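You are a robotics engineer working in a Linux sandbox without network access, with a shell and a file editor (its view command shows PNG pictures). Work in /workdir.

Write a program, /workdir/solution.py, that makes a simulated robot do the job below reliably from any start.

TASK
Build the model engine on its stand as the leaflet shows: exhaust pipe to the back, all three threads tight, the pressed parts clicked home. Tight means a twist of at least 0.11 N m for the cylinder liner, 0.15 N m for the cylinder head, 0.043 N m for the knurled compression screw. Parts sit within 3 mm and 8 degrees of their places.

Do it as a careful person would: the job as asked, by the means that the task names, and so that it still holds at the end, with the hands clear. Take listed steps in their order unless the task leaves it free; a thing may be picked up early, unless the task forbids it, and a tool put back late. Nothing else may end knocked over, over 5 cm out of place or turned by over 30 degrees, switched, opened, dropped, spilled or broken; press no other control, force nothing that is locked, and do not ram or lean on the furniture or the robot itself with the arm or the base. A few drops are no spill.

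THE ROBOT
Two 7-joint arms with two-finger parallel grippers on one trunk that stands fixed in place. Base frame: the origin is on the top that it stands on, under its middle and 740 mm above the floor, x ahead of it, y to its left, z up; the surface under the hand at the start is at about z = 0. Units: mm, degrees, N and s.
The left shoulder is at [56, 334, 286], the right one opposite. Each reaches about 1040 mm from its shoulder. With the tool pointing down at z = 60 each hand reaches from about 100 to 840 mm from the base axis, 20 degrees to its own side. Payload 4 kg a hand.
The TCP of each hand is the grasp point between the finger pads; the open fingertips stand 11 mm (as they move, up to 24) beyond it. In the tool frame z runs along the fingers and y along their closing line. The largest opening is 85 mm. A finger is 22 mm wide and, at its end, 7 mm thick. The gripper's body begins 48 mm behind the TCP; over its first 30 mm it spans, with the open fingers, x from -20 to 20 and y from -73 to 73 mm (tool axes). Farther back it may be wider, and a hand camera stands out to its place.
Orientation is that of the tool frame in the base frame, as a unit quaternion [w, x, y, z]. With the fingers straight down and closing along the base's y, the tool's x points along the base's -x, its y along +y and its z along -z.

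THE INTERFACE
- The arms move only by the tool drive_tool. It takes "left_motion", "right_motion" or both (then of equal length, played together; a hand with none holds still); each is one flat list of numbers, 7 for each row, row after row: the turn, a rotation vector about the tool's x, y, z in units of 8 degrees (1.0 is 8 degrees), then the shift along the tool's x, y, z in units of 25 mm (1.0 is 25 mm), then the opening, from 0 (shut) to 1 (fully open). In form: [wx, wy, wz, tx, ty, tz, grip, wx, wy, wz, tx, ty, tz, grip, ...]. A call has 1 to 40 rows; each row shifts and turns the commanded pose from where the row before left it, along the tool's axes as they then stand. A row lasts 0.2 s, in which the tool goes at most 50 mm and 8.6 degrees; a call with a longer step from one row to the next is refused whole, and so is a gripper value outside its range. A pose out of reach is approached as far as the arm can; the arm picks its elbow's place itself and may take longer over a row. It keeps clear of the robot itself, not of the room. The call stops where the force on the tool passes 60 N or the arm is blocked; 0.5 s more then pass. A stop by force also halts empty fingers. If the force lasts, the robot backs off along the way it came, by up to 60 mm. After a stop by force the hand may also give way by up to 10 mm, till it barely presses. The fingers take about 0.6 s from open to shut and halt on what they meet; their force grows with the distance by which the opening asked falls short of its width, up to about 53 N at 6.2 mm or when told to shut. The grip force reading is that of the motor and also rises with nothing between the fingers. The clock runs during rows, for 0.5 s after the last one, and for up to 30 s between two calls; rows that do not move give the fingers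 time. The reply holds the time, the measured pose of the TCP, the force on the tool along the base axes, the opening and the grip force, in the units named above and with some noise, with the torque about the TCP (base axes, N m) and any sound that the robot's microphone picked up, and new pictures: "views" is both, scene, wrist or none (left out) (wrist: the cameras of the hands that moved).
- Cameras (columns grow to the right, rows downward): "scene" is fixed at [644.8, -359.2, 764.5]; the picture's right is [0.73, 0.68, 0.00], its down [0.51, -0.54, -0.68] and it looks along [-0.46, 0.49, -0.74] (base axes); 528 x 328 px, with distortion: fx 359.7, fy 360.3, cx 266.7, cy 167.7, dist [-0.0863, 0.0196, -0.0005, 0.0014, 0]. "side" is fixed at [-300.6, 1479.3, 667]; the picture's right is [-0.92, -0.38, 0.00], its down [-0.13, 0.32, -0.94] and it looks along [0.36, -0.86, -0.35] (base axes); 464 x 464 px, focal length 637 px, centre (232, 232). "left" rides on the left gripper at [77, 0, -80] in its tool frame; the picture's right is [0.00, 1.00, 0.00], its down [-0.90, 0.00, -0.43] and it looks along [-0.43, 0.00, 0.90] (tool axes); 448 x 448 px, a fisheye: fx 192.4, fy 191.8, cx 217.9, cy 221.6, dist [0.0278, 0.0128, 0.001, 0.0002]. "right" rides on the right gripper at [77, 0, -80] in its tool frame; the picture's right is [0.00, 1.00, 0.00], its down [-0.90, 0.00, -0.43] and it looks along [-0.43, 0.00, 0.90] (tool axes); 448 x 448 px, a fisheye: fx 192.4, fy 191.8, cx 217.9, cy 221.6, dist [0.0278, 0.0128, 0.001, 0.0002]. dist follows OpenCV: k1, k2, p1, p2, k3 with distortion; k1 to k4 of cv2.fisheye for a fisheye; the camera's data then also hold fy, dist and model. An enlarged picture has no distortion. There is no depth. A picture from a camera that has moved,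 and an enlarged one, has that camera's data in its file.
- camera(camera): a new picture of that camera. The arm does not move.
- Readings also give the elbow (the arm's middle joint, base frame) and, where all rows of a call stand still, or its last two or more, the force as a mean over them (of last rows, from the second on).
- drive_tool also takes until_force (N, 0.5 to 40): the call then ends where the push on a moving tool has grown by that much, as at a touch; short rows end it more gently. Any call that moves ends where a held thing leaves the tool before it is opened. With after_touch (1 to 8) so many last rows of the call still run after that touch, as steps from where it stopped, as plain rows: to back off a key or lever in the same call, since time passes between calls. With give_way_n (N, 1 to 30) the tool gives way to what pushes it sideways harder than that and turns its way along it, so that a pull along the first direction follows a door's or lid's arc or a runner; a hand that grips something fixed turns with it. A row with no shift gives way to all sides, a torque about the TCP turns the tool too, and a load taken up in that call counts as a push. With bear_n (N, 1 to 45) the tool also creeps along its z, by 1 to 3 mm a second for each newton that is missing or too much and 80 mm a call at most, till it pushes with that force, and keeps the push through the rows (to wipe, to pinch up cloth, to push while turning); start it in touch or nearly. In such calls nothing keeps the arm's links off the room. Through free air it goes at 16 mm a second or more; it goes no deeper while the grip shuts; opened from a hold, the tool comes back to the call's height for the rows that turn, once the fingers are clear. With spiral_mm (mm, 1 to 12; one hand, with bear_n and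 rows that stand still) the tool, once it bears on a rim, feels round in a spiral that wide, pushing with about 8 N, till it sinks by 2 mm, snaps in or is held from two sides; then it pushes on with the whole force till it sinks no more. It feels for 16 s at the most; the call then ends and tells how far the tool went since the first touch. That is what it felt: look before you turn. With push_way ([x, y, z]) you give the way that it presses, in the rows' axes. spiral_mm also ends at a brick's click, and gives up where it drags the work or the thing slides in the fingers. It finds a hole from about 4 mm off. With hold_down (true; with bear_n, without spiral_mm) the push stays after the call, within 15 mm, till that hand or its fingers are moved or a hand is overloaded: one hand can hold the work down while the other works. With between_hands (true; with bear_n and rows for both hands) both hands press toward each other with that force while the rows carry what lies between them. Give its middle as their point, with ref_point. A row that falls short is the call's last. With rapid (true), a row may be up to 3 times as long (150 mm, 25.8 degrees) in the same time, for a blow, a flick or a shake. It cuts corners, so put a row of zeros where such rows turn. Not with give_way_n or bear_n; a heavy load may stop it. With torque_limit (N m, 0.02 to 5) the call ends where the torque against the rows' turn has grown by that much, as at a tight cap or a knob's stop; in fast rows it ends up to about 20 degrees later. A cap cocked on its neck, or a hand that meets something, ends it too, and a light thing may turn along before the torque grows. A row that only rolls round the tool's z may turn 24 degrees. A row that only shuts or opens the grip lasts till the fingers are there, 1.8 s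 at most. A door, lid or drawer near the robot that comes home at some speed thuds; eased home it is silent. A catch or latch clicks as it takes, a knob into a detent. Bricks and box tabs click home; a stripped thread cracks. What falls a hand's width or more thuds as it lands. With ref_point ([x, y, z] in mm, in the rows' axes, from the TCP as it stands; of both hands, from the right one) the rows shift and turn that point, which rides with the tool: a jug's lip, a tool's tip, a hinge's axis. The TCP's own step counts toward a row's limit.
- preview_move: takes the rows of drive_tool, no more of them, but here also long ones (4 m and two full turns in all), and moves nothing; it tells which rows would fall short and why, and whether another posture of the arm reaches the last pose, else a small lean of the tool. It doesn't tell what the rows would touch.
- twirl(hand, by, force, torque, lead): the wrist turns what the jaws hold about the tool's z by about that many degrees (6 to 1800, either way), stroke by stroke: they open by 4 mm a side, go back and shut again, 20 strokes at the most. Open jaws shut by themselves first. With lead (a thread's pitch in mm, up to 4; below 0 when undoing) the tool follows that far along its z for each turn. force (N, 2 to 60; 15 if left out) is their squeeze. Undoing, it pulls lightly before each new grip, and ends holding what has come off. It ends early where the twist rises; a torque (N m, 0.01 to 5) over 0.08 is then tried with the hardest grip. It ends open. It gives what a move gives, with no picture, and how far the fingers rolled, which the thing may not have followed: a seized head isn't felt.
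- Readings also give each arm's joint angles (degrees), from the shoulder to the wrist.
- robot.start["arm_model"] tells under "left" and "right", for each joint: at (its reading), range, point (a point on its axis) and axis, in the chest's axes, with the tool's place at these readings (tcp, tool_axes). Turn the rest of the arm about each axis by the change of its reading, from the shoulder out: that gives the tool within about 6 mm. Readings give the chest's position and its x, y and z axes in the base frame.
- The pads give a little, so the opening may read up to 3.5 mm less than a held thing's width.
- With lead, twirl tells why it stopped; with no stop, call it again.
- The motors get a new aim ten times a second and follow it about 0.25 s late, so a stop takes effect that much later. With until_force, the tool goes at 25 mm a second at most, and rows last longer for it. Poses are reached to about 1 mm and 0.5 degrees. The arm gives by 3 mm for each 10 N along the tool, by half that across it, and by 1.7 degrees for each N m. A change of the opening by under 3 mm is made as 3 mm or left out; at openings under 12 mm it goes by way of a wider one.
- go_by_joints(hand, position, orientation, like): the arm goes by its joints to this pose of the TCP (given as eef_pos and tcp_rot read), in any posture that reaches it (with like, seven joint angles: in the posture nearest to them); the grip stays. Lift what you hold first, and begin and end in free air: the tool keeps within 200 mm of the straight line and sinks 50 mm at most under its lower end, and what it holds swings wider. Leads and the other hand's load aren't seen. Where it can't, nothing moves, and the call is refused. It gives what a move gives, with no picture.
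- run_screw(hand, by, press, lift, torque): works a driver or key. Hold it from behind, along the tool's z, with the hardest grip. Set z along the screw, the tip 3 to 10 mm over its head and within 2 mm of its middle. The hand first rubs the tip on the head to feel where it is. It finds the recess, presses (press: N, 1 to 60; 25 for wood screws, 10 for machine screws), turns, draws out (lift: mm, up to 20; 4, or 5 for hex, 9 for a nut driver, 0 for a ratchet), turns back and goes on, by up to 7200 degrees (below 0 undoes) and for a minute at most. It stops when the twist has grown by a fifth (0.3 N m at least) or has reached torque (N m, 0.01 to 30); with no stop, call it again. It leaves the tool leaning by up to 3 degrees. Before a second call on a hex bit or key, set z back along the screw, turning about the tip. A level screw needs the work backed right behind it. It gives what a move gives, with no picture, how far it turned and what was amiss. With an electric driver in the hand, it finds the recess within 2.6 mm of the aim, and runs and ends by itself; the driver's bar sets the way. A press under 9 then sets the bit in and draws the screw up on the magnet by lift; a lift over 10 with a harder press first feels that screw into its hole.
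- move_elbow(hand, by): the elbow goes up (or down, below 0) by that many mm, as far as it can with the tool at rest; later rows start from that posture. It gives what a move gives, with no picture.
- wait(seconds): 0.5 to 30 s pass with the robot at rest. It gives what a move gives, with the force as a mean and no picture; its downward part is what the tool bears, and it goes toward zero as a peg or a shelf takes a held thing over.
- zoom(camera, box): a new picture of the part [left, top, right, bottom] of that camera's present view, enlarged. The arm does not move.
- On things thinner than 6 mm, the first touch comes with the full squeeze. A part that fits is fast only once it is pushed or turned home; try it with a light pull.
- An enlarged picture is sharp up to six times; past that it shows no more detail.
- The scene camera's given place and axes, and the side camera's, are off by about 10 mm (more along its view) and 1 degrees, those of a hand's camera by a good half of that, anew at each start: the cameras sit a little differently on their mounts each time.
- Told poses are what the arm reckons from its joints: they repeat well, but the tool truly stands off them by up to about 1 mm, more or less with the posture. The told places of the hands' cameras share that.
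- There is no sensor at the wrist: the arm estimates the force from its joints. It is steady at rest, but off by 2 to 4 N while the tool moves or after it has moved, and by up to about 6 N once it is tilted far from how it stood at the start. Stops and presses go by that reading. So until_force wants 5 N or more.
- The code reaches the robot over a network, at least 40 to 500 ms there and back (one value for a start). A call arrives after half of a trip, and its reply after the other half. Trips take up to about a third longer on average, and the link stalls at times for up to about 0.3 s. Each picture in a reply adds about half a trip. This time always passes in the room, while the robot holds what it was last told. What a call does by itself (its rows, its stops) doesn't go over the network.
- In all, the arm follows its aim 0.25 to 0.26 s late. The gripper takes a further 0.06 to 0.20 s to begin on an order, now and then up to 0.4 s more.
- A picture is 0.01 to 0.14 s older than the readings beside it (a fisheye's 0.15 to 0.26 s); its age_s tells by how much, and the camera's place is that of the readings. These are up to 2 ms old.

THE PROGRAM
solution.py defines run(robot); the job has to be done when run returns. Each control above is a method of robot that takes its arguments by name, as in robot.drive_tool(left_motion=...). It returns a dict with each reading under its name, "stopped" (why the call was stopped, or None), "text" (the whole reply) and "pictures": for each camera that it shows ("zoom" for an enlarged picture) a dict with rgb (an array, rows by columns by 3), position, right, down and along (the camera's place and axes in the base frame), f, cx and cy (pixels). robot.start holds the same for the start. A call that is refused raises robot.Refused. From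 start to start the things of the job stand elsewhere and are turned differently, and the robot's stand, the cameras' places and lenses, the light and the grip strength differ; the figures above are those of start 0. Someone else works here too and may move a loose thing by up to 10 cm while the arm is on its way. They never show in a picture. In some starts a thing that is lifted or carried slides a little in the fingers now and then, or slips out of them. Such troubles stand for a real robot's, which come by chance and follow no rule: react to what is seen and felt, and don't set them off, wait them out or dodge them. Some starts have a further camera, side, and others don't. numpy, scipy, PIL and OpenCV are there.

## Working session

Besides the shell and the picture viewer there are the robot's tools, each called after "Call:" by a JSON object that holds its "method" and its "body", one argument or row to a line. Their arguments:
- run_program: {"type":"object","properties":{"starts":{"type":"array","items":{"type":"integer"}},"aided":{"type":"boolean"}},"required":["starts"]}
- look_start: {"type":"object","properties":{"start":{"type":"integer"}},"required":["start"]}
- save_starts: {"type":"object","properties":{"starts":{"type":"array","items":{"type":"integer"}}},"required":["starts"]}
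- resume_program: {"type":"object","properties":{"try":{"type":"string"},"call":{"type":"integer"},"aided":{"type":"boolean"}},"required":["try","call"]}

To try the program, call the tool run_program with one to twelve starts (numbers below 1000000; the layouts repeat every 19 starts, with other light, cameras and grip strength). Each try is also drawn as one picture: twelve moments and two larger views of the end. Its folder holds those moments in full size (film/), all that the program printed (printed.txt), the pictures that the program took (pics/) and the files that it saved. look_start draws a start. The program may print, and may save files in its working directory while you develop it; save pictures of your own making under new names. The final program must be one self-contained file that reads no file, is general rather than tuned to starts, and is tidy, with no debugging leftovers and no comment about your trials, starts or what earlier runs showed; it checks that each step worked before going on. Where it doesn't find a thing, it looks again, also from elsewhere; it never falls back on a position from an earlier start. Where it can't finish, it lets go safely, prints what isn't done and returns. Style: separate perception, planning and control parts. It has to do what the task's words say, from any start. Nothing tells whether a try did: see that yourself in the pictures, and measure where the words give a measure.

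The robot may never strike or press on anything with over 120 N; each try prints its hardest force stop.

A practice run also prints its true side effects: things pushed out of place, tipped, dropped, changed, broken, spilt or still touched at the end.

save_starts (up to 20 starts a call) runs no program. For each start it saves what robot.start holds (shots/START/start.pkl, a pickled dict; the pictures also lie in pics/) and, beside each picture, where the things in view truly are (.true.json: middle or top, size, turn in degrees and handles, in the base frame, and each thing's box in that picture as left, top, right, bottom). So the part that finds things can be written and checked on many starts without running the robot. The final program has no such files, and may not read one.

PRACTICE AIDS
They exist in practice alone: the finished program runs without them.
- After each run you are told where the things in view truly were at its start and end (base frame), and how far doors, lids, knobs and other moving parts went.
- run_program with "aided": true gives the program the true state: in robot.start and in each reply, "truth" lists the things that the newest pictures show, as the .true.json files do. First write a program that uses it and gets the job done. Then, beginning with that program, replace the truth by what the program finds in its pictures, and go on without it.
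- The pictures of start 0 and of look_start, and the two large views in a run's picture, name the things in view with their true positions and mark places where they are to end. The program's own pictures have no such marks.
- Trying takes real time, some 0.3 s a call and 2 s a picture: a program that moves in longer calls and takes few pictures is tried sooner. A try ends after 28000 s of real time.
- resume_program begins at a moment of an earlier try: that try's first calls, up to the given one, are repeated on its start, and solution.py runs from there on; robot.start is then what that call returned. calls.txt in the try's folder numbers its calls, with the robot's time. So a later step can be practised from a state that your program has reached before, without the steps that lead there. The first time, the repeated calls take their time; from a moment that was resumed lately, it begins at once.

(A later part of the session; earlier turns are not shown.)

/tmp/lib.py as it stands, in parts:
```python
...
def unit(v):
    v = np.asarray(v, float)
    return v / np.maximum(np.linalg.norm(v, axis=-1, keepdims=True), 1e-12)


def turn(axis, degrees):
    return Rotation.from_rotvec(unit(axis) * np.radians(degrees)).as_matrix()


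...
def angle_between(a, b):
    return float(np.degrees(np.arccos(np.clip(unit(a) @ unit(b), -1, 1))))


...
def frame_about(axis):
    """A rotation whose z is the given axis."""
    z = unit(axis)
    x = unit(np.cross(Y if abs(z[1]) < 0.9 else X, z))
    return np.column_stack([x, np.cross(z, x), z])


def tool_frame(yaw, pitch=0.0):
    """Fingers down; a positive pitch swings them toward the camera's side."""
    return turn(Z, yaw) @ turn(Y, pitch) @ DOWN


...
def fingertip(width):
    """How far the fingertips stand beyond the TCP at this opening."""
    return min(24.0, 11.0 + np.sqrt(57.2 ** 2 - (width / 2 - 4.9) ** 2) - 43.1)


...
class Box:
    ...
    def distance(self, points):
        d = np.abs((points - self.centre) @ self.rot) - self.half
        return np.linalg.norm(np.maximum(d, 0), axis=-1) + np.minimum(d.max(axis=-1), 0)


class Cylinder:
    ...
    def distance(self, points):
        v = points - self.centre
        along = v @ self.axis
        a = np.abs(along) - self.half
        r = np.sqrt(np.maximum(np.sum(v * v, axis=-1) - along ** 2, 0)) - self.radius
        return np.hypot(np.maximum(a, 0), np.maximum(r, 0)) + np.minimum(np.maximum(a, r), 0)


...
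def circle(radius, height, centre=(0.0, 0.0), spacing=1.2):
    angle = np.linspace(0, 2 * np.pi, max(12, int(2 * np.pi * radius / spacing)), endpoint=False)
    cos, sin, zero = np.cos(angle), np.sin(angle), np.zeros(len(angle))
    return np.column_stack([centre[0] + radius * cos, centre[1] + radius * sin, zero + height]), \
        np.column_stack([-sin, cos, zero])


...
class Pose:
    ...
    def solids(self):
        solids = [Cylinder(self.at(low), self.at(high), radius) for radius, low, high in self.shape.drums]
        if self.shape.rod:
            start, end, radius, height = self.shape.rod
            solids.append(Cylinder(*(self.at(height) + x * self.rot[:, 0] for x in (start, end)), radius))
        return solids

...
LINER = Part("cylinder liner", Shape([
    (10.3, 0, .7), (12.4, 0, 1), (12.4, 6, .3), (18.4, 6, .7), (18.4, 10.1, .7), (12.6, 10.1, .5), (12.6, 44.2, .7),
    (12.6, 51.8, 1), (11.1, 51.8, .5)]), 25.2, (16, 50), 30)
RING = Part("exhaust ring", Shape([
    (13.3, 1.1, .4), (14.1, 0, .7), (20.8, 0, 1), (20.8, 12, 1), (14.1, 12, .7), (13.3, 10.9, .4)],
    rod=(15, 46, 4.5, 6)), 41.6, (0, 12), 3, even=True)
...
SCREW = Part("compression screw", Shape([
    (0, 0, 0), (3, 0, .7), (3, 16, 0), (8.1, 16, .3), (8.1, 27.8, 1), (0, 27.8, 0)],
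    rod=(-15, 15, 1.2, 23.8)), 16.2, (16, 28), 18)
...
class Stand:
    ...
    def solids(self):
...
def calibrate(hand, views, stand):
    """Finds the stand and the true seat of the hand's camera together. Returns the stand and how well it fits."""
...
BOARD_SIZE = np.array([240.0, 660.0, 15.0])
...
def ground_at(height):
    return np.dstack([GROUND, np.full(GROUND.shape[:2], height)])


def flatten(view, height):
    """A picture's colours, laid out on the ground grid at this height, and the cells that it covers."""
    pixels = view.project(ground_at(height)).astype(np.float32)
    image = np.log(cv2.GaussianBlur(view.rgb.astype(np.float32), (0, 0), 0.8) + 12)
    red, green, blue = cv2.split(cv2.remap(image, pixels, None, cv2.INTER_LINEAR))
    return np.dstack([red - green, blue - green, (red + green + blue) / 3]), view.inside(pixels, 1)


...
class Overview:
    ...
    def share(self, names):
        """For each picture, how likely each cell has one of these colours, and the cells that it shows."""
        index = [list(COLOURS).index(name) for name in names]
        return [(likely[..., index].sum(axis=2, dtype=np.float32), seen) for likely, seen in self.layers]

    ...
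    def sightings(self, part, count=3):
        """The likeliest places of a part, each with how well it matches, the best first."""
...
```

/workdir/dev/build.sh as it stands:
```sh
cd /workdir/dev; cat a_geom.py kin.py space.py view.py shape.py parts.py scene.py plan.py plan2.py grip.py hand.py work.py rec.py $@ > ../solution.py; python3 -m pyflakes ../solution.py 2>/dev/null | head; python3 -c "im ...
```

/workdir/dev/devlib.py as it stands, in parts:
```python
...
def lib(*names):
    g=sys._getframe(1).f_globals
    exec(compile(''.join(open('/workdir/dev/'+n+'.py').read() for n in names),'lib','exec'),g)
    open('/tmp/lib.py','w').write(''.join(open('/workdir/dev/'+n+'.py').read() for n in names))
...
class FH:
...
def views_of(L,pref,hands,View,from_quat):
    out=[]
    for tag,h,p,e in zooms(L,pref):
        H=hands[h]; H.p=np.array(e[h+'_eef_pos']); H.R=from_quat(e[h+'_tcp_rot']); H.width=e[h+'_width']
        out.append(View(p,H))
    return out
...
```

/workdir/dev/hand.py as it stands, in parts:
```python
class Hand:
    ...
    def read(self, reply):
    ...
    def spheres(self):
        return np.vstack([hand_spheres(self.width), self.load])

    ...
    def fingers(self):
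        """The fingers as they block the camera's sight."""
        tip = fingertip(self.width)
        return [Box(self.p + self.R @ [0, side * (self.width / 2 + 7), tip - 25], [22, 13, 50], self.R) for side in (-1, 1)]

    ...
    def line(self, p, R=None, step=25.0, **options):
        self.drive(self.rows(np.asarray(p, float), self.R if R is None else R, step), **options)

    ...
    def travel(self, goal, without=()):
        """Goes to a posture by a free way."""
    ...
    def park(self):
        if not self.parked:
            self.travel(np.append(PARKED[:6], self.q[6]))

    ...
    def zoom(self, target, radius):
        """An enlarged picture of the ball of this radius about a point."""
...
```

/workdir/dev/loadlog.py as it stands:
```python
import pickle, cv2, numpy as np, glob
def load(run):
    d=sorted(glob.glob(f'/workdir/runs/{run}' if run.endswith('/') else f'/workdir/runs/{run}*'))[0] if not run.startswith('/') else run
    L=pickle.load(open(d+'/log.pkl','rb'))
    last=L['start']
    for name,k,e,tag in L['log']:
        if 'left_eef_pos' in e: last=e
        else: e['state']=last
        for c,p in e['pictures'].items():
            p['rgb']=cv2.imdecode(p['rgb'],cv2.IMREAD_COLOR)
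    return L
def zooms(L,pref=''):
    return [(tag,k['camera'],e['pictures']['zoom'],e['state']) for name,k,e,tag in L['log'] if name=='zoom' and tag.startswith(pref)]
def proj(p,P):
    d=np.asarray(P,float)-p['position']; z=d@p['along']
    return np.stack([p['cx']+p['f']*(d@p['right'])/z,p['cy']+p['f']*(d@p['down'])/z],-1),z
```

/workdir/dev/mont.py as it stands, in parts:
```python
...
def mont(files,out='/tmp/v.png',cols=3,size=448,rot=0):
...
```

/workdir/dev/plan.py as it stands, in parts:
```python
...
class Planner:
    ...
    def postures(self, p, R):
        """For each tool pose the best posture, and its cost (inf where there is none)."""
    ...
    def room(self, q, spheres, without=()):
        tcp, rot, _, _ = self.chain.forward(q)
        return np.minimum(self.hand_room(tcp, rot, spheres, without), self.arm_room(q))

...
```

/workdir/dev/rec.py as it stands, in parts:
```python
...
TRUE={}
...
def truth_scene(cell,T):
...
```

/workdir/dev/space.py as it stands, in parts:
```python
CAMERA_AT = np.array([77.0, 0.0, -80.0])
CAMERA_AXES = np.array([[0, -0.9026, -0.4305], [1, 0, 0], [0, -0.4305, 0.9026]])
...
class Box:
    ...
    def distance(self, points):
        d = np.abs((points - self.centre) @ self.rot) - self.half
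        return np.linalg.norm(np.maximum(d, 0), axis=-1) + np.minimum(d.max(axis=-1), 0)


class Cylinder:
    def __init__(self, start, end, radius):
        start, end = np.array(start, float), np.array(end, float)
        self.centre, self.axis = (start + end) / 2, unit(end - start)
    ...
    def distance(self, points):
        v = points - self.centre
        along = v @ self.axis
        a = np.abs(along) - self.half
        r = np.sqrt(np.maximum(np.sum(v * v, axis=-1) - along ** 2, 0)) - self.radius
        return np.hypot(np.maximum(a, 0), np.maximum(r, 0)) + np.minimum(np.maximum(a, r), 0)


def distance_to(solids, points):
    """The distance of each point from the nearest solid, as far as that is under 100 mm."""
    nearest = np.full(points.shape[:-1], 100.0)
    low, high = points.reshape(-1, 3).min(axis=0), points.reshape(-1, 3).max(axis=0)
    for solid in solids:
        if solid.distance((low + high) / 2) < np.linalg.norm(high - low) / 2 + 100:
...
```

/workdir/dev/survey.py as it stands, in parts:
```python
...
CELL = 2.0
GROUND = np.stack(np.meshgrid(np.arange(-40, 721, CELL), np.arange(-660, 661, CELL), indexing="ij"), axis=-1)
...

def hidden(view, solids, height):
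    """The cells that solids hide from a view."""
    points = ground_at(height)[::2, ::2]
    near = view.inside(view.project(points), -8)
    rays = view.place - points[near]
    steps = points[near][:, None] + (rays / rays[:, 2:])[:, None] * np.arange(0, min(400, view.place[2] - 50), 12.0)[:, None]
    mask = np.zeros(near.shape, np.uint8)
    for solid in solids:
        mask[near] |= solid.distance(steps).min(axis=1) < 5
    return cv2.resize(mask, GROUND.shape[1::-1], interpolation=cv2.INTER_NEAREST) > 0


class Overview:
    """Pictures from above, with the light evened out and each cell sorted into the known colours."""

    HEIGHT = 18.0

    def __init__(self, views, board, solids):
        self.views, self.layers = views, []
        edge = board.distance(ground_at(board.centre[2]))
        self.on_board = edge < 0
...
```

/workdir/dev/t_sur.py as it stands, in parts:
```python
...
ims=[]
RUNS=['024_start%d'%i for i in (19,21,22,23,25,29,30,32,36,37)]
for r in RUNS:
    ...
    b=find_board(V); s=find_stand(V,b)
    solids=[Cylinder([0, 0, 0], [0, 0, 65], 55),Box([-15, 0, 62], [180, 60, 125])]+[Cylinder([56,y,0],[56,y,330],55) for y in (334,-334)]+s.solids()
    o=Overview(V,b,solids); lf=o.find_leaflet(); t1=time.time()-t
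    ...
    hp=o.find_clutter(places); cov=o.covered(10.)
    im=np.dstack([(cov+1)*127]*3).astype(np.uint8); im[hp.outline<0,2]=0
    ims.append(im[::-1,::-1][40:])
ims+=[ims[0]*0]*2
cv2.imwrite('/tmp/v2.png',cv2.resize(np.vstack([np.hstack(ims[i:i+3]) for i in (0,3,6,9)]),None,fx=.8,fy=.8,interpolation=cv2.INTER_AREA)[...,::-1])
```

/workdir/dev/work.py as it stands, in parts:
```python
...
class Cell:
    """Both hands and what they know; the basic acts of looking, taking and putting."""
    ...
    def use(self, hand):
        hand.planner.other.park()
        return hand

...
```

View /tmp/v.png

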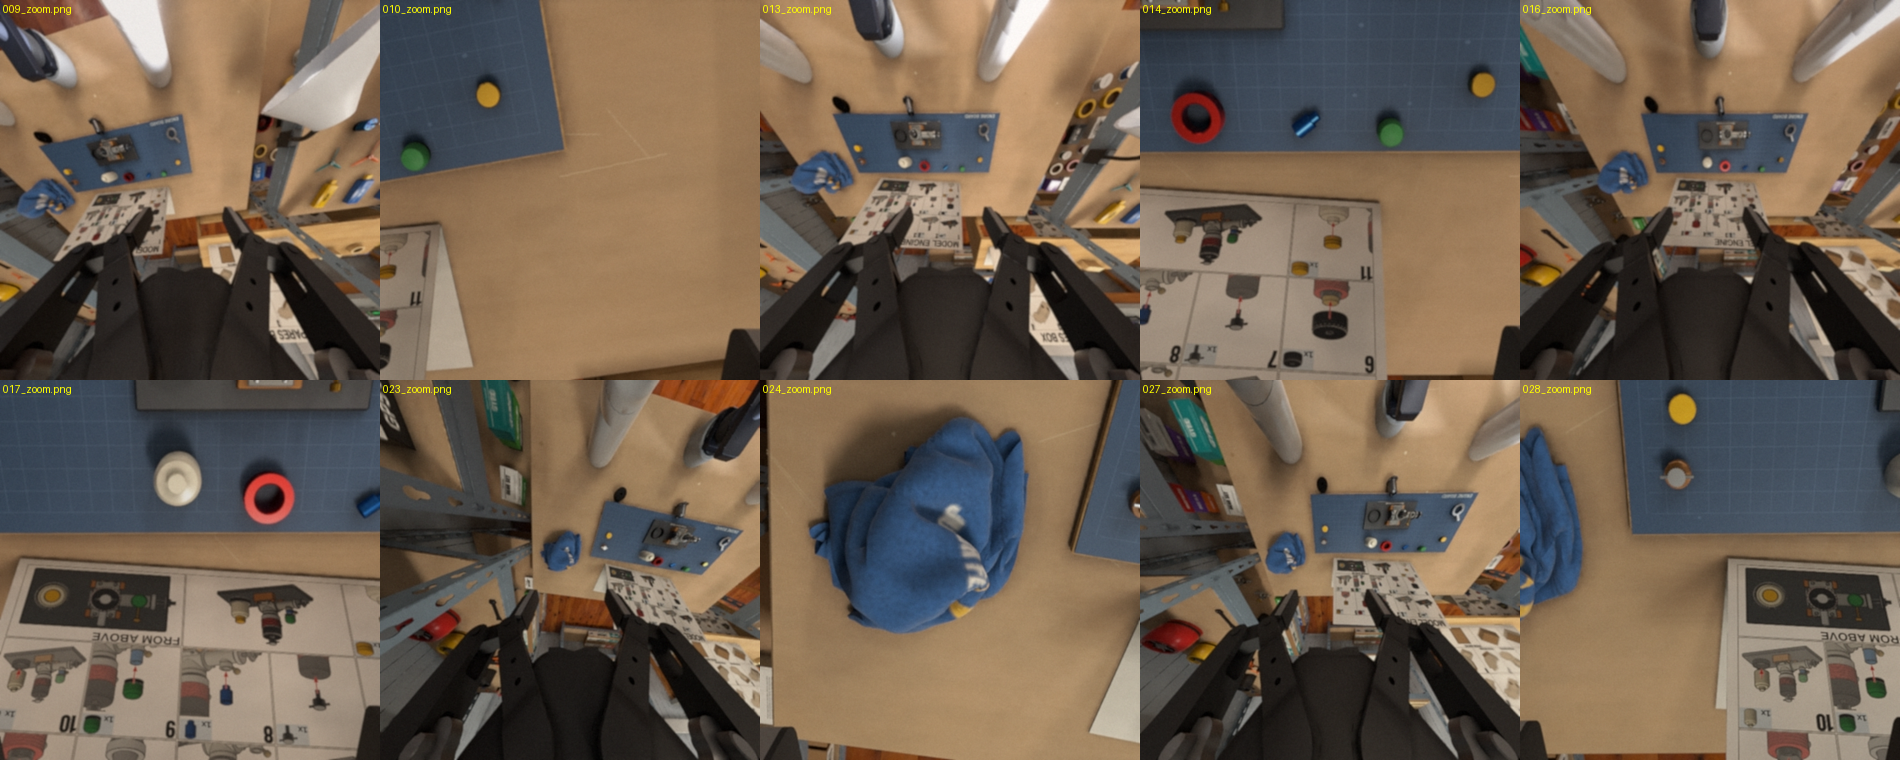

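```bash
cd /workdir/dev; cat > /tmp/a.py <<'EOF'
import sys; sys.path.insert(0,'/workdir/dev')
from devlib import *
for r,n in (('024_start25',4),('009_start9',8)):
  L=load(r); i=0
  for name,k,e,tag in L['log']:
    if name=='zoom':
        p=e['pictures']['zoom']; i+=1
        print(k['box'],round(p['f']),p['cx'],p['cy'],np.array(p['along']),p['rgb'].shape,e['text'][:200] if i<3 else '')
        if i>=n: break
EOF
python3 /tmp/a.py
```

```text
[122, 0, 282, 157] 104 223.8 223.8 [ 0.42 -0.07 -0.9 ] (448, 448, 3) 0.54 times; it has an f, cx and cy of its own
[154, 134, 294, 274] 550 202.6 284.4 [ 0.43 -0.07 -0.9 ] (448, 448, 3) 2.86 times; it has an f, cx and cy of its own
[137, 0, 299, 155] 104 223.8 223.8 [ 0.43 -0.   -0.9 ] (448, 448, 3) 
[147, 133, 290, 275] 538 221.8 283.1 [ 0.43 -0.   -0.9 ] (448, 448, 3) 
[217, 63, 335, 181] 446 25.0 543.5 [ 0.21  0.17 -0.96] (448, 448, 3) 2.32 times; it has an f, cx and cy of its own
[158, 130, 277, 250] 652 225.5 346.6 [ 0.21  0.17 -0.96] (448, 448, 3) 3.39 times; it has an f, cx and cy of its own
[240, 85, 355, 199] 488 -56.6 504.9 [ 0.21  0.17 -0.96] (448, 448, 3) 
[182, 150, 298, 266] 677 134.8 279.4 [ 0.21  0.17 -0.96] (448, 448, 3) 
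[130, 133, 307, 310] 422 222.1 224.1 [ 0.01  0.   -1.  ] (448, 448, 3) 
[128, 132, 308, 311] 415 223.6 224.1 [ 0.    0.27 -0.96] (448, 448, 3) 
[128, 131, 307, 311] 413 224.9 225.6 [-0.27  0.   -0.96] (448, 448, 3) 
[129, 133, 307, 310] 421 223.6 224.1 [ 0.12 -0.33 -0.94] (448, 448, 3) 
```

```bash
cd /workdir/dev; python3 - <<'EOF'
s=open('space.py').read()
s=s.replace('''        return np.linalg.norm(np.maximum(d, 0), axis=-1) + np.minimum(d.max(axis=-1), 0)
''','''        return np.linalg.norm(np.maximum(d, 0), axis=-1) + np.minimum(d.max(axis=-1), 0)

    def corners(self, margin=0.0):
        signs = np.array([[x, y, z] for x in (-1, 1) for y in (-1, 1) for z in (-1, 1)])
        return self.centre + (signs * (self.half + margin)) @ self.rot.T
''').replace('''+ np.minimum(np.maximum(a, r), 0)
''','''+ np.minimum(np.maximum(a, r), 0)

    def corners(self, margin=0.0):
        angle = np.radians(np.arange(0, 360, 30))
        around = np.column_stack([np.cos(angle), np.sin(angle), 0 * angle]) @ frame_about(self.axis).T
        ends = [self.centre + side * (self.half + margin) * self.axis for side in (-1, 1)]
        return np.vstack([end + (self.radius + margin) * around for end in ends])
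''')
open('space.py','w').write(s)
s=open('survey.py').read()
a=s.index('def hidden'); b=s.index('class Overview')
s=s[:a]+'''def hidden(view, solids, height):
    """The cells at this height that solids hide from a view."""
    mask, eye = np.zeros(GROUND.shape[:2], np.uint8), view.place
    for solid in solids:
        rays = solid.corners(4.0) - eye
        shadow = eye[:2] + rays[:, :2] * (eye[2] - height) / np.maximum(-rays[:, 2:], 20)
        cells = ((shadow - GROUND[0, 0]) / CELL)[:, ::-1]
        cv2.fillConvexPoly(mask, cv2.convexHull(cells.round().astype(np.int32)), 1)
    return mask > 0


'''+s[b:]
open('survey.py','w').write(s)
EOF
cat > plan2.py <<'EOF'


def choose_view(hand, target, radius, distance, toward):
    """A posture that puts the hand's camera near the given direction from a target, looking at it past the fingers."""
    planner, side = hand.planner, frame_about(toward)
    leans = [np.zeros(3)] + [side @ [np.cos(a), np.sin(a), 0] * 0.24 for a in np.radians([0, 90, 180, 270])]
    best_ray = turn(X, max(0.0, np.degrees(radius / distance) - 8)) @ Z
    poses, costs = [], []
    for lean in leans:
        for reach in (distance, distance + 55):
            place = target + unit(unit(toward) + lean) * reach
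            for yaw in range(0, 360, 30):
                for pitch in (-20, -5, 10, 25):
                    R = tool_frame(yaw, pitch)
                    ray = unit((target - place) @ R @ CAMERA_AXES)
                    if angle_between(ray, Z) < 46 - np.degrees(radius / distance) and ray[1] < best_ray[1] + 0.06:
                        poses.append((place - R @ CAMERA_AT, R))
                        costs.append(np.linalg.norm(lean) * 3 + (reach - distance) / 90 + angle_between(ray, best_ray) / 90)
    p, R = np.array([pose[0] for pose in poses]), np.array([pose[1] for pose in poses])
    q, cost = planner.postures(p, R)
    cost += np.array(costs) + np.abs(q - hand.q).max(axis=1) / 200
    order = [i for i in np.argsort(cost) if np.isfinite(cost[i])]
    for first in range(0, len(order), 12):
        batch = order[first:first + 12]
        free = planner.room(q[batch], hand.spheres()) > 15
        if free.any():
            return q[batch[int(np.argmax(free))]]
    return None
EOF
cat > t2.py <<'EOF'
def main(robot):
    cell=Cell(robot); sc=cell.scene
    for h in cell.hands: h.line(h.p+(390-h.p[2])*Z)
    sc.fixed['unknown']=Box([450,0,150],[600,1400,300]); 
    for h in cell.hands: h.park()
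    for h,ys in zip(cell.hands,((380,190,0),(-380,-190))):
        cell.use(h); robot.tag='over'
        for y in ys:
            for x in (170,440):
                t=np.array([x,y,10.]); q=choose_view(h,t,185,460,Z)
                if q is None: print('none',x,y); continue
                h.travel(q); h.zoom(t,185)
    del sc.fixed['unknown']; truth_scene(cell,TRUE); robot.tag='stand'
    for h in cell.hands: cell.calibrate(cell.use(h))
    pickle.dump({h.name:h.mount for h in cell.hands},open('mounts.pkl','wb'))
EOF
sh build.sh t2.py
```

```text
(no output)
```

Call:
{"method": "run_program", "body": {
  "starts": [19,21,25,35,37],
  "aided": true
}}

```text
start 19: the program ran to its end; ended at 156 s after 56 calls; force stops 0; side effects: none; picture: runs/025_start19/film.png
truly, at the start (base frame, mm): exhaust ring middle [215.0, 337.0, 21.0], turned -55.0 degrees; finned jacket middle [341.0, 118.0, 26.0], turned 62.0 degrees; fuel tank middle [335.0, -57.0, 45.0], turned 92.0 degrees; cylinder liner middle [125.0, 27.0, 23.0], turned 166.0 degrees; contra piston middle [320.0, 330.0, 23.0], turned -90.0 degrees; cylinder head middle [123.0, -198.0, 12.0], turned -132.0 degrees; knurled compression screw middle [325.0, -220.0, 29.0], turned -90.0 degrees; intake venturi middle [362.0, 48.0, 23.0], turned -70.0 degrees; air filter middle [416.0, -82.0, 14.0], turned -53.0 degrees; tank cap middle [271.0, -238.0, 22.0], turned 167.0 degrees; model engine leaflet middle [540.0, 59.0, 133.0], turned -97.0 degrees; engine crankcase middle [225.0, 60.0, 59.0], turned -90.0 degrees; engine board middle [265.0, 60.0, 15.0], turned -90.0 degrees; club t-shirt middle [394.0, -415.0, 35.0], its own corners (two of the hem, then the upper outer ends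) [[313.0, -411.0, 2.0], [389.0, -392.0, 1.0], [410.0, -513.0, 1.0], [333.0, -342.0, 3.0]], the middle of its top edge [485.0, -468.0, 2.0], 17% lying open
truly, at the end (base frame, mm): exhaust ring middle [215.0, 337.0, 21.0], turned -55.0 degrees; finned jacket middle [341.0, 118.0, 26.0], turned 62.0 degrees; fuel tank middle [335.0, -57.0, 45.0], turned 92.0 degrees; cylinder liner middle [125.0, 27.0, 23.0], turned 166.0 degrees; contra piston middle [320.0, 330.0, 23.0], turned -90.0 degrees; cylinder head middle [123.0, -198.0, 12.0], turned -132.0 degrees; knurled compression screw middle [325.0, -220.0, 29.0], turned -90.0 degrees; intake venturi middle [362.0, 48.0, 23.0], turned -70.0 degrees; air filter middle [416.0, -82.0, 14.0], turned -53.0 degrees; tank cap middle [271.0, -238.0, 22.0], turned 167.0 degrees; engine crankcase middle [225.0, 60.0, 59.0], turned -90.0 degrees; engine board middle [265.0, 60.0, 15.0], turned -90.0 degrees; model engine leaflet middle [540.0, 59.0, 133.0], turned -97.0 degrees
[41] calibrated left 6 [224.94  54.02  14.52] -0.02 0.57
[56] calibrated right 6 [224.46  55.07  15.44] 0.14 0.55

start 21: the program ran to its end; ended at 139 s after 56 calls; force stops 0; side effects: none; picture: runs/025_start21/film.png
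truly, at the start (base frame, mm): exhaust ring middle [215.0, 287.0, 21.0], turned -55.0 degrees; finned jacket middle [274.0, 164.0, 26.0], turned 142.0 degrees; fuel tank middle [268.0, -157.0, 45.0], turned 66.0 degrees; cylinder liner middle [88.0, 184.0, 16.0], turned -147.0 degrees; contra piston middle [320.0, 280.0, 23.0], turned -90.0 degrees; cylinder head middle [132.0, -275.0, 21.0], turned -103.0 degrees; knurled compression screw middle [325.0, -270.0, 29.0], turned -90.0 degrees; intake venturi middle [372.0, -6.0, 23.0], turned -169.0 degrees; air filter middle [352.0, 147.0, 27.0], turned 124.0 degrees; tank cap middle [256.0, -333.0, 12.0], turned -47.0 degrees; model engine leaflet middle [511.0, -52.0, 133.0], turned -89.0 degrees; engine crankcase middle [225.0, 10.0, 59.0], turned -90.0 degrees; engine board middle [265.0, 10.0, 15.0], turned -90.0 degrees
truly, at the end (base frame, mm): exhaust ring middle [215.0, 287.0, 21.0], turned -55.0 degrees; finned jacket middle [274.0, 164.0, 26.0], turned 142.0 degrees; fuel tank middle [268.0, -157.0, 45.0], turned 66.0 degrees; cylinder liner middle [88.0, 184.0, 16.0], turned -147.0 degrees; contra piston middle [320.0, 280.0, 23.0], turned -90.0 degrees; cylinder head middle [132.0, -275.0, 21.0], turned -103.0 degrees; knurled compression screw middle [325.0, -270.0, 29.0], turned -90.0 degrees; intake venturi middle [372.0, -6.0, 23.0], turned -169.0 degrees; air filter middle [352.0, 147.0, 27.0], turned 124.0 degrees; tank cap middle [256.0, -333.0, 12.0], turned -47.0 degrees; engine crankcase middle [225.0, 10.0, 59.0], turned -90.0 degrees; engine board middle [265.0, 10.0, 15.0], turned -90.0 degrees; model engine leaflet middle [511.0, -52.0, 133.0], turned -89.0 degrees
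[41] calibrated left 6 [224.62   4.25  14.5 ] 0.34 0.64
[56] calibrated right 6 [224.69   4.97  14.79] -0.16 0.52

start 25: the program ran to its end; ended at 143 s after 56 calls; force stops 0; side effects: none; picture: runs/025_start25/film.png
truly, at the start (base frame, mm): exhaust ring middle [265.0, 337.0, 21.0], turned -55.0 degrees; finned jacket middle [397.0, 73.0, 26.0], turned -114.0 degrees; fuel tank middle [378.0, -9.0, 45.0], turned 125.0 degrees; cylinder liner middle [180.0, 42.0, 24.0], turned -169.0 degrees; contra piston middle [370.0, 330.0, 23.0], turned -90.0 degrees; cylinder head middle [170.0, -220.0, 12.0], turned 49.0 degrees; knurled compression screw middle [375.0, -220.0, 29.0], turned -90.0 degrees; intake venturi middle [404.0, 172.0, 23.0], turned 37.0 degrees; air filter middle [412.0, 250.0, 27.0], turned 41.0 degrees; tank cap middle [321.0, -214.0, 22.0], turned 97.0 degrees; model engine leaflet middle [572.0, 30.0, 133.0], turned -94.0 degrees; engine crankcase middle [275.0, 60.0, 59.0], turned -90.0 degrees; engine board middle [315.0, 60.0, 15.0], turned -90.0 degrees; drone prop middle [441.0, 873.0, 136.0], turned 178.0 degrees; lipo pack middle [579.0, 893.0, 143.0], turned 172.0 degrees; brushless motor middle [350.0, 901.0, 150.0], turned 174.0 degrees
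truly, at the end (base frame, mm): exhaust ring middle [265.0, 337.0, 21.0], turned -55.0 degrees; finned jacket middle [397.0, 73.0, 26.0], turned -114.0 degrees; fuel tank middle [378.0, -9.0, 45.0], turned 125.0 degrees; cylinder liner middle [180.0, 42.0, 24.0], turned -169.0 degrees; contra piston middle [370.0, 330.0, 23.0], turned -90.0 degrees; cylinder head middle [170.0, -220.0, 12.0], turned 49.0 degrees; knurled compression screw middle [375.0, -220.0, 29.0], turned -90.0 degrees; intake venturi middle [404.0, 172.0, 23.0], turned 37.0 degrees; air filter middle [412.0, 250.0, 27.0], turned 41.0 degrees; tank cap middle [321.0, -214.0, 22.0], turned 97.0 degrees; engine crankcase middle [275.0, 60.0, 59.0], turned -90.0 degrees; engine board middle [315.0, 60.0, 15.0], turned -90.0 degrees; model engine leaflet middle [572.0, 30.0, 133.0], turned -94.0 degrees
[41] calibrated left 6 [274.38  55.3   15.15] 0.24 0.52
[56] calibrated right 6 [275.31  54.09  14.69] -0.15 0.51

start 35: the program ran to its end; ended at 157 s after 55 calls; force stops 0; side effects: none; picture: runs/025_start35/film.png
truly, at the start (base frame, mm): exhaust ring middle [265.0, 287.0, 21.0], turned -55.0 degrees; finned jacket middle [397.0, -30.0, 26.0], turned 3.0 degrees; fuel tank middle [415.0, -151.0, 45.0], turned 0.0 degrees; cylinder liner middle [214.0, 162.0, 31.0], turned -140.0 degrees; contra piston middle [370.0, 280.0, 23.0], turned -90.0 degrees; cylinder head middle [256.0, -348.0, 20.0], turned -172.0 degrees; knurled compression screw middle [375.0, -270.0, 29.0], turned -90.0 degrees; intake venturi middle [355.0, 125.0, 23.0], turned 127.0 degrees; air filter middle [384.0, -95.0, 27.0], turned 80.0 degrees; tank cap middle [309.0, -302.0,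 22.0], turned 0.0 degrees; model engine leaflet middle [569.0, 4.0, 133.0], turned -90.0 degrees; club t-shirt middle [444.0, -465.0, 35.0], its own corners (two of the hem, then the upper outer ends) [[363.0, -460.0, 2.0], [439.0, -442.0, 1.0], [460.0, -563.0, 1.0], [383.0, -392.0, 3.0]], the middle of its top edge [536.0, -518.0, 2.0], 17% lying open; engine crankcase middle [275.0, 10.0, 59.0], turned -90.0 degrees; engine board middle [315.0, 10.0, 15.0], turned -90.0 degrees
truly, at the end (base frame, mm): exhaust ring middle [265.0, 287.0, 21.0], turned -55.0 degrees; finned jacket middle [397.0, -30.0, 26.0], turned 3.0 degrees; fuel tank middle [415.0, -151.0, 45.0], turned 0.0 degrees; cylinder liner middle [214.0, 162.0, 31.0], turned -140.0 degrees; contra piston middle [370.0, 280.0, 23.0], turned -90.0 degrees; cylinder head middle [256.0, -348.0, 20.0], turned -172.0 degrees; knurled compression screw middle [375.0, -270.0, 29.0], turned -90.0 degrees; intake venturi middle [355.0, 125.0, 23.0], turned 127.0 degrees; air filter middle [384.0, -95.0, 27.0], turned 80.0 degrees; tank cap middle [309.0, -302.0, 22.0], turned 0.0 degrees; engine crankcase middle [275.0, 10.0, 59.0], turned -90.0 degrees; engine board middle [315.0, 10.0, 15.0], turned -90.0 degrees; model engine leaflet middle [569.0, 4.0, 133.0], turned -90.0 degrees
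[40] calibrated left 6 [274.83   4.97  14.84] -0.05 0.59
[55] calibrated right 6 [275.15   3.99  14.86] -0.03 0.56

start 37: the program ran to its end; ended at 133 s after 56 calls; force stops 0; side effects: none; picture: runs/025_start37/film.png
truly, at the start (base frame, mm): exhaust ring middle [265.0, 237.0, 21.0], turned -55.0 degrees; finned jacket middle [421.0, 89.0, 26.0], turned 147.0 degrees; fuel tank middle [416.0, -236.0, 45.0], turned 32.0 degrees; cylinder liner middle [134.0, -15.0, 16.0], turned 130.0 degrees; contra piston middle [370.0, 230.0, 23.0], turned -90.0 degrees; cylinder head middle [346.0, -390.0, 19.0], turned -108.0 degrees; knurled compression screw middle [375.0, -320.0, 29.0], turned -90.0 degrees; intake venturi middle [427.0, -153.0, 23.0], turned -121.0 degrees; air filter middle [462.0, -98.0, 12.0], turned 85.0 degrees; tank cap middle [257.0, -176.0, 22.0], turned 121.0 degrees; model engine leaflet middle [610.0, -2.0, 133.0], turned -91.0 degrees; club t-shirt middle [444.0, -515.0, 35.0], its own corners (two of the hem, then the upper outer ends) [[363.0, -511.0, 2.0], [439.0, -492.0, 1.0], [460.0, -613.0, 1.0], [383.0, -442.0, 3.0]], the middle of its top edge [535.0, -568.0, 2.0], 17% lying open; engine crankcase middle [275.0, -40.0, 59.0], turned -90.0 degrees; engine board middle [315.0, -40.0, 15.0], turned -90.0 degrees
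truly, at the end (base frame, mm): exhaust ring middle [265.0, 237.0, 21.0], turned -55.0 degrees; finned jacket middle [421.0, 89.0, 26.0], turned 147.0 degrees; fuel tank middle [416.0, -236.0, 45.0], turned 32.0 degrees; cylinder liner middle [134.0, -15.0, 16.0], turned 130.0 degrees; contra piston middle [370.0, 230.0, 23.0], turned -90.0 degrees; cylinder head middle [346.0, -390.0, 19.0], turned -108.0 degrees; knurled compression screw middle [375.0, -320.0, 29.0], turned -90.0 degrees; intake venturi middle [427.0, -153.0, 23.0], turned -121.0 degrees; air filter middle [462.0, -98.0, 12.0], turned 85.0 degrees; tank cap middle [257.0, -176.0, 22.0], turned 121.0 degrees; engine crankcase middle [275.0, -40.0, 59.0], turned -90.0 degrees; engine board middle [315.0, -40.0, 15.0], turned -90.0 degrees; model engine leaflet middle [610.0, -2.0, 133.0], turned -91.0 degrees
[41] calibrated left 6 [274.78 -45.14  14.74] 0.06 0.63
[56] calibrated right 6 [274.14 -45.43  16.15] -0.08 0.6
```

```bash
cd /workdir/dev; python3 - <<'EOF'
s=open('t_sur.py').read()
s=s.replace("['024_start%d'%i for i in (19,21,22,23,25,29,30,32,36,37)]","['025_start%d'%i for i in (19,21,25,35,37)]")
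s=s.replace("solids=[Cylinder([0, 0, 0], [0, 0, 65], 55),Box([-15, 0, 62], [180, 60, 125])]+[Cylinder([56,y,0],[56,y,330],55) for y in (334,-334)]+s.solids()",
"""solids=[Cylinder([0, 0, 0], [0, 0, 65], 55),Box([-15, 0, 62], [180, 60, 125]),Cylinder([0, 0, 100], [-200, 0, 1000], 22)]+[Cylinder([56,y,0],[56,y,330],55) for y in (334,-334)]+s.solids()
    for v in V: v.blockers=[Box(v.p + v.R @ [0, side * (v.width / 2 + 7), fingertip(v.width) - 25], [22, 13, 50], v.R) for side in (-1, 1)]""")
s=s[:s.index("    im=np.dstack([(cov+1)")]+'''    im=np.dstack([(cov+1)*127]*3).astype(np.uint8); im[hp.outline<0,2]=0
    st=sum(a*b for a,b in o.share(['steel']))/np.maximum(1,sum(b*1 for a,b in o.share(['steel']))); n=sum(b*1 for a,b in o.share(['steel']))
    im2=np.dstack([st*255,st*255,n*30+st*100]).clip(0,255).astype(np.uint8)
    for p in (LINER,RING,SCREW):
        for m,q in o.sightings(p,2): cv2.circle(im2,tuple(((q[:2]-GROUND[0,0])/CELL)[::-1].astype(int).tolist()),{LINER:18,RING:13,SCREW:8}[p],{LINER:(255,0,0),RING:(0,255,0),SCREW:(255,0,255)}[p])
    ims.append(np.vstack([im[::-1,::-1][30:],im2[::-1,::-1][30:]]))
ims+=[ims[0]*0]
cv2.imwrite('/tmp/v2.png',np.vstack([np.hstack(ims[i:i+3]) for i in (0,3)])[...,::-1])
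'''
open('t_sur.py','w').write(s)
EOF
python3 t_sur.py
```

```text
025_start19 [1. 0.] [ 1. -1.] -0.5 leaf [-55.71 104.23] 6.0 2.9s
    line 4 0.69/0.55  ring 4 0.60/0.22  jack 1 0.62/0.23  pist 0 0.78/0.57  head 5 0.89/0.38  scre!! 295 0.56/0.64  vent 0 0.85/0.51  filt 2 0.65/0.07  tank 4 0.65/0.52  cap 1 0.57/0.10  
025_start21 [-1.  0.] [ 1. -1.] 0.5 leaf [-0.01 -1.35] 0.0 3.8s
    line 6 0.68/0.59  ring 1 0.55/0.22  jack 3 0.62/0.17  pist 0 0.79/0.56  head 10 0.55/0.39  scre! 513 0.59/0.64  vent 3 0.86/0.50  filt 2 0.91/0.03  tank 5 0.70/0.29  cap 1 0.86/0.10  
025_start25 [-1. -2.] [-1.  1.] 0.5 leaf [-41.23  -3.29] 4.5 3.9s
    line 3 0.73/0.51  ring 2 0.41/0.19  jack 3 0.58/0.10  pist 3 0.80/0.41  head 6 0.83/0.26  scre! 511 0.63/0.67  vent 0 0.90/0.56  filt 4 0.85/0.03  tank 4 0.64/0.05  cap 1 0.52/0.04  Traceback (most recent call last):
  File "/workdir/dev/t_sur.py", line 17, in <module>
    f2=lf.centre-lf.rot@[40,0,LEAFLET_HEIGHT/2-10]
       ^^^^^^^^^
AttributeError: 'NoneType' object has no attribute 'centre'
```

View /tmp/v2.png

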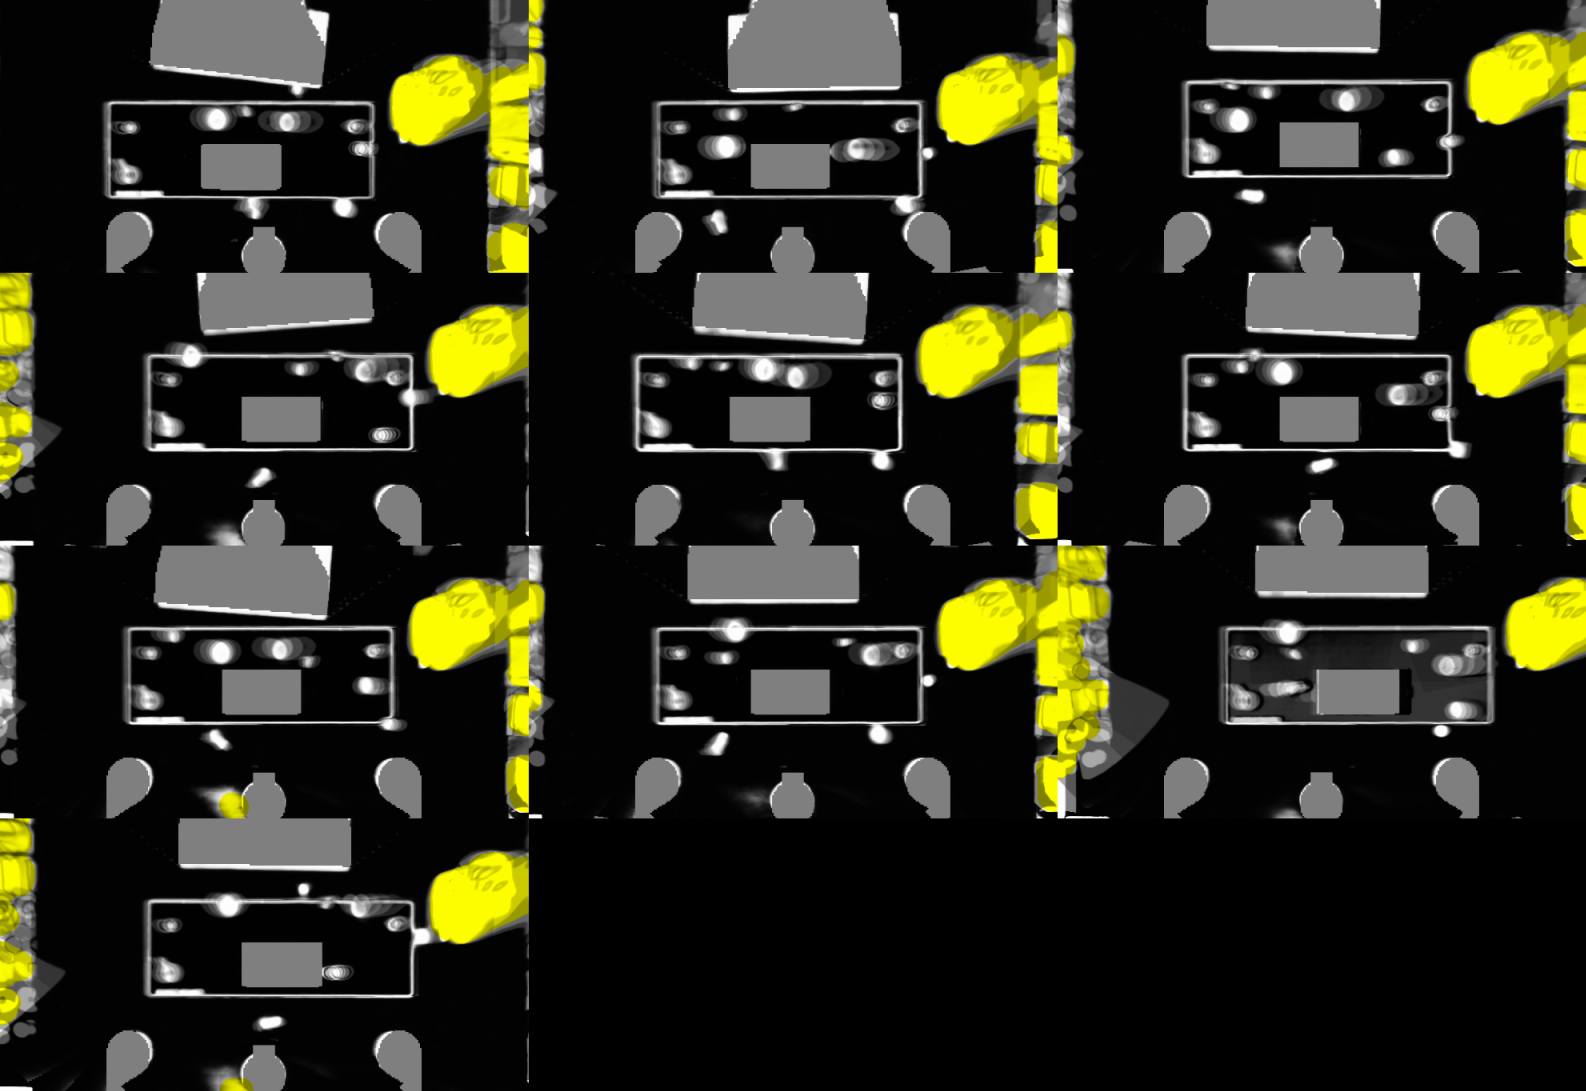

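```bash
cd /workdir/dev; cat > /tmp/a.py <<'EOF'
import sys; sys.path.insert(0,'/workdir/dev')
from devlib import *
lib('a_geom','kin','space','view','shape','parts','survey')
ims=[]
for r in ['025_start%d'%i for i in (19,21,25,35,37)]:
    L=load(r); H={h:FH(h) for h in('left','right')}
    for h,m in pickle.load(open('/workdir/runs/'+r+'/mounts.pkl','rb')).items(): H[h].mount=m
    T={t['name']:t for t in L['start']['truth']}
    V=views_of(L,'over',H,View,from_quat)
    b=Box(np.array(T['engine board']['centre'])-[0,0,7.5],BOARD_SIZE); d=b.distance(ground_at(7.5))
    l=T['model engine leaflet']; lf=Box(np.array(l['centre'])*[1,1,0]-[50,0,0],[70,380,100],turn(Z,l['yaw']+90)).distance(ground_at(0))<0
    print(r)
    for v in V:
        im,seen=flatten(v,15); f=lambda m:np.median(im[m&seen],0) if (m&seen).sum()>500 else '-'
        print('  ',v.hand.name[0],v.place.round(),'B',f(d<-5),'T',f((d>10)&(GROUND[...,0]<l['centre'][0]-125)&(GROUND[...,1]>b.centre[1]-350)),'L',f(lf))
    if r[-2:] in('35','19'): ims+=[v.rgb for v in V]
mont(ims,cols=5,size=330)
EOF
python3 /tmp/a.py | sed -n '1,11p;34,44p'
```

```text
025_start19
   l [165. 379. 471.] B [-0.16  0.16  4.18] T [ 0.21 -0.27  4.66] L -
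   l [436. 379. 471.] B [-0.19  0.19  4.36] T [ 0.22 -0.28  4.82] L [ 0.08 -0.11  5.06]
   l [166. 191. 471.] B [-0.13  0.14  4.38] T [ 0.21 -0.28  4.79] L -
   l [436. 189. 471.] B [-0.18  0.18  4.26] T [ 0.22 -0.28  4.7 ] L [ 0.07 -0.11  5.06]
   l [167.   4. 471.] B [-0.15  0.15  4.32] T [ 0.21 -0.28  4.74] L -
   l [436.   1. 471.] B [-0.17  0.17  4.29] T [ 0.22 -0.28  4.71] L [ 0.07 -0.1   4.98]
   r [ 165. -380.  472.] B [-0.12  0.12  4.32] T [ 0.22 -0.28  4.73] L -
   r [ 435. -380.  471.] B [-0.14  0.13  4.25] T [ 0.22 -0.29  4.56] L -
   r [ 166. -193.  471.] B [-0.13  0.13  4.34] T [ 0.23 -0.3   4.77] L -
   r [ 434. -191.  472.] B [-0.15  0.14  4.31] T [ 0.23 -0.29  4.63] L [ 0.08 -0.12  4.59]
025_start35
   l [175. 381. 473.] B [-0.14  0.15  4.24] T [ 0.23 -0.28  4.71] L -
   l [445. 381. 473.] B [-0.17  0.18  4.31] T [ 0.23 -0.28  4.83] L -
   l [175. 188. 473.] B [-0.12  0.13  4.41] T [ 0.23 -0.28  4.86] L -
   l [445. 192. 473.] B [-0.15  0.16  4.34] T [ 0.24 -0.28  4.87] L [ 0.1  -0.12  5.23]
   l [173.  -4. 473.] B [-0.12  0.13  4.23] T [ 0.24 -0.29  4.72] L -
   l [444.  -2. 473.] B [-0.14  0.15  4.2 ] T - L [ 0.09 -0.12  4.84]
   r [ 173. -382.  466.] B [-0.13  0.17  4.46] T [ 0.22 -0.24  4.82] L -
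   r [ 444. -383.  467.] B [-0.14  0.19  4.51] T - L -
   r [ 174. -190.  466.] B [-0.14  0.18  4.46] T [ 0.23 -0.25  4.92] L -
   r [ 445. -192.  467.] B [-0.15  0.19  4.37] T - L [ 0.08 -0.08  4.72]
```

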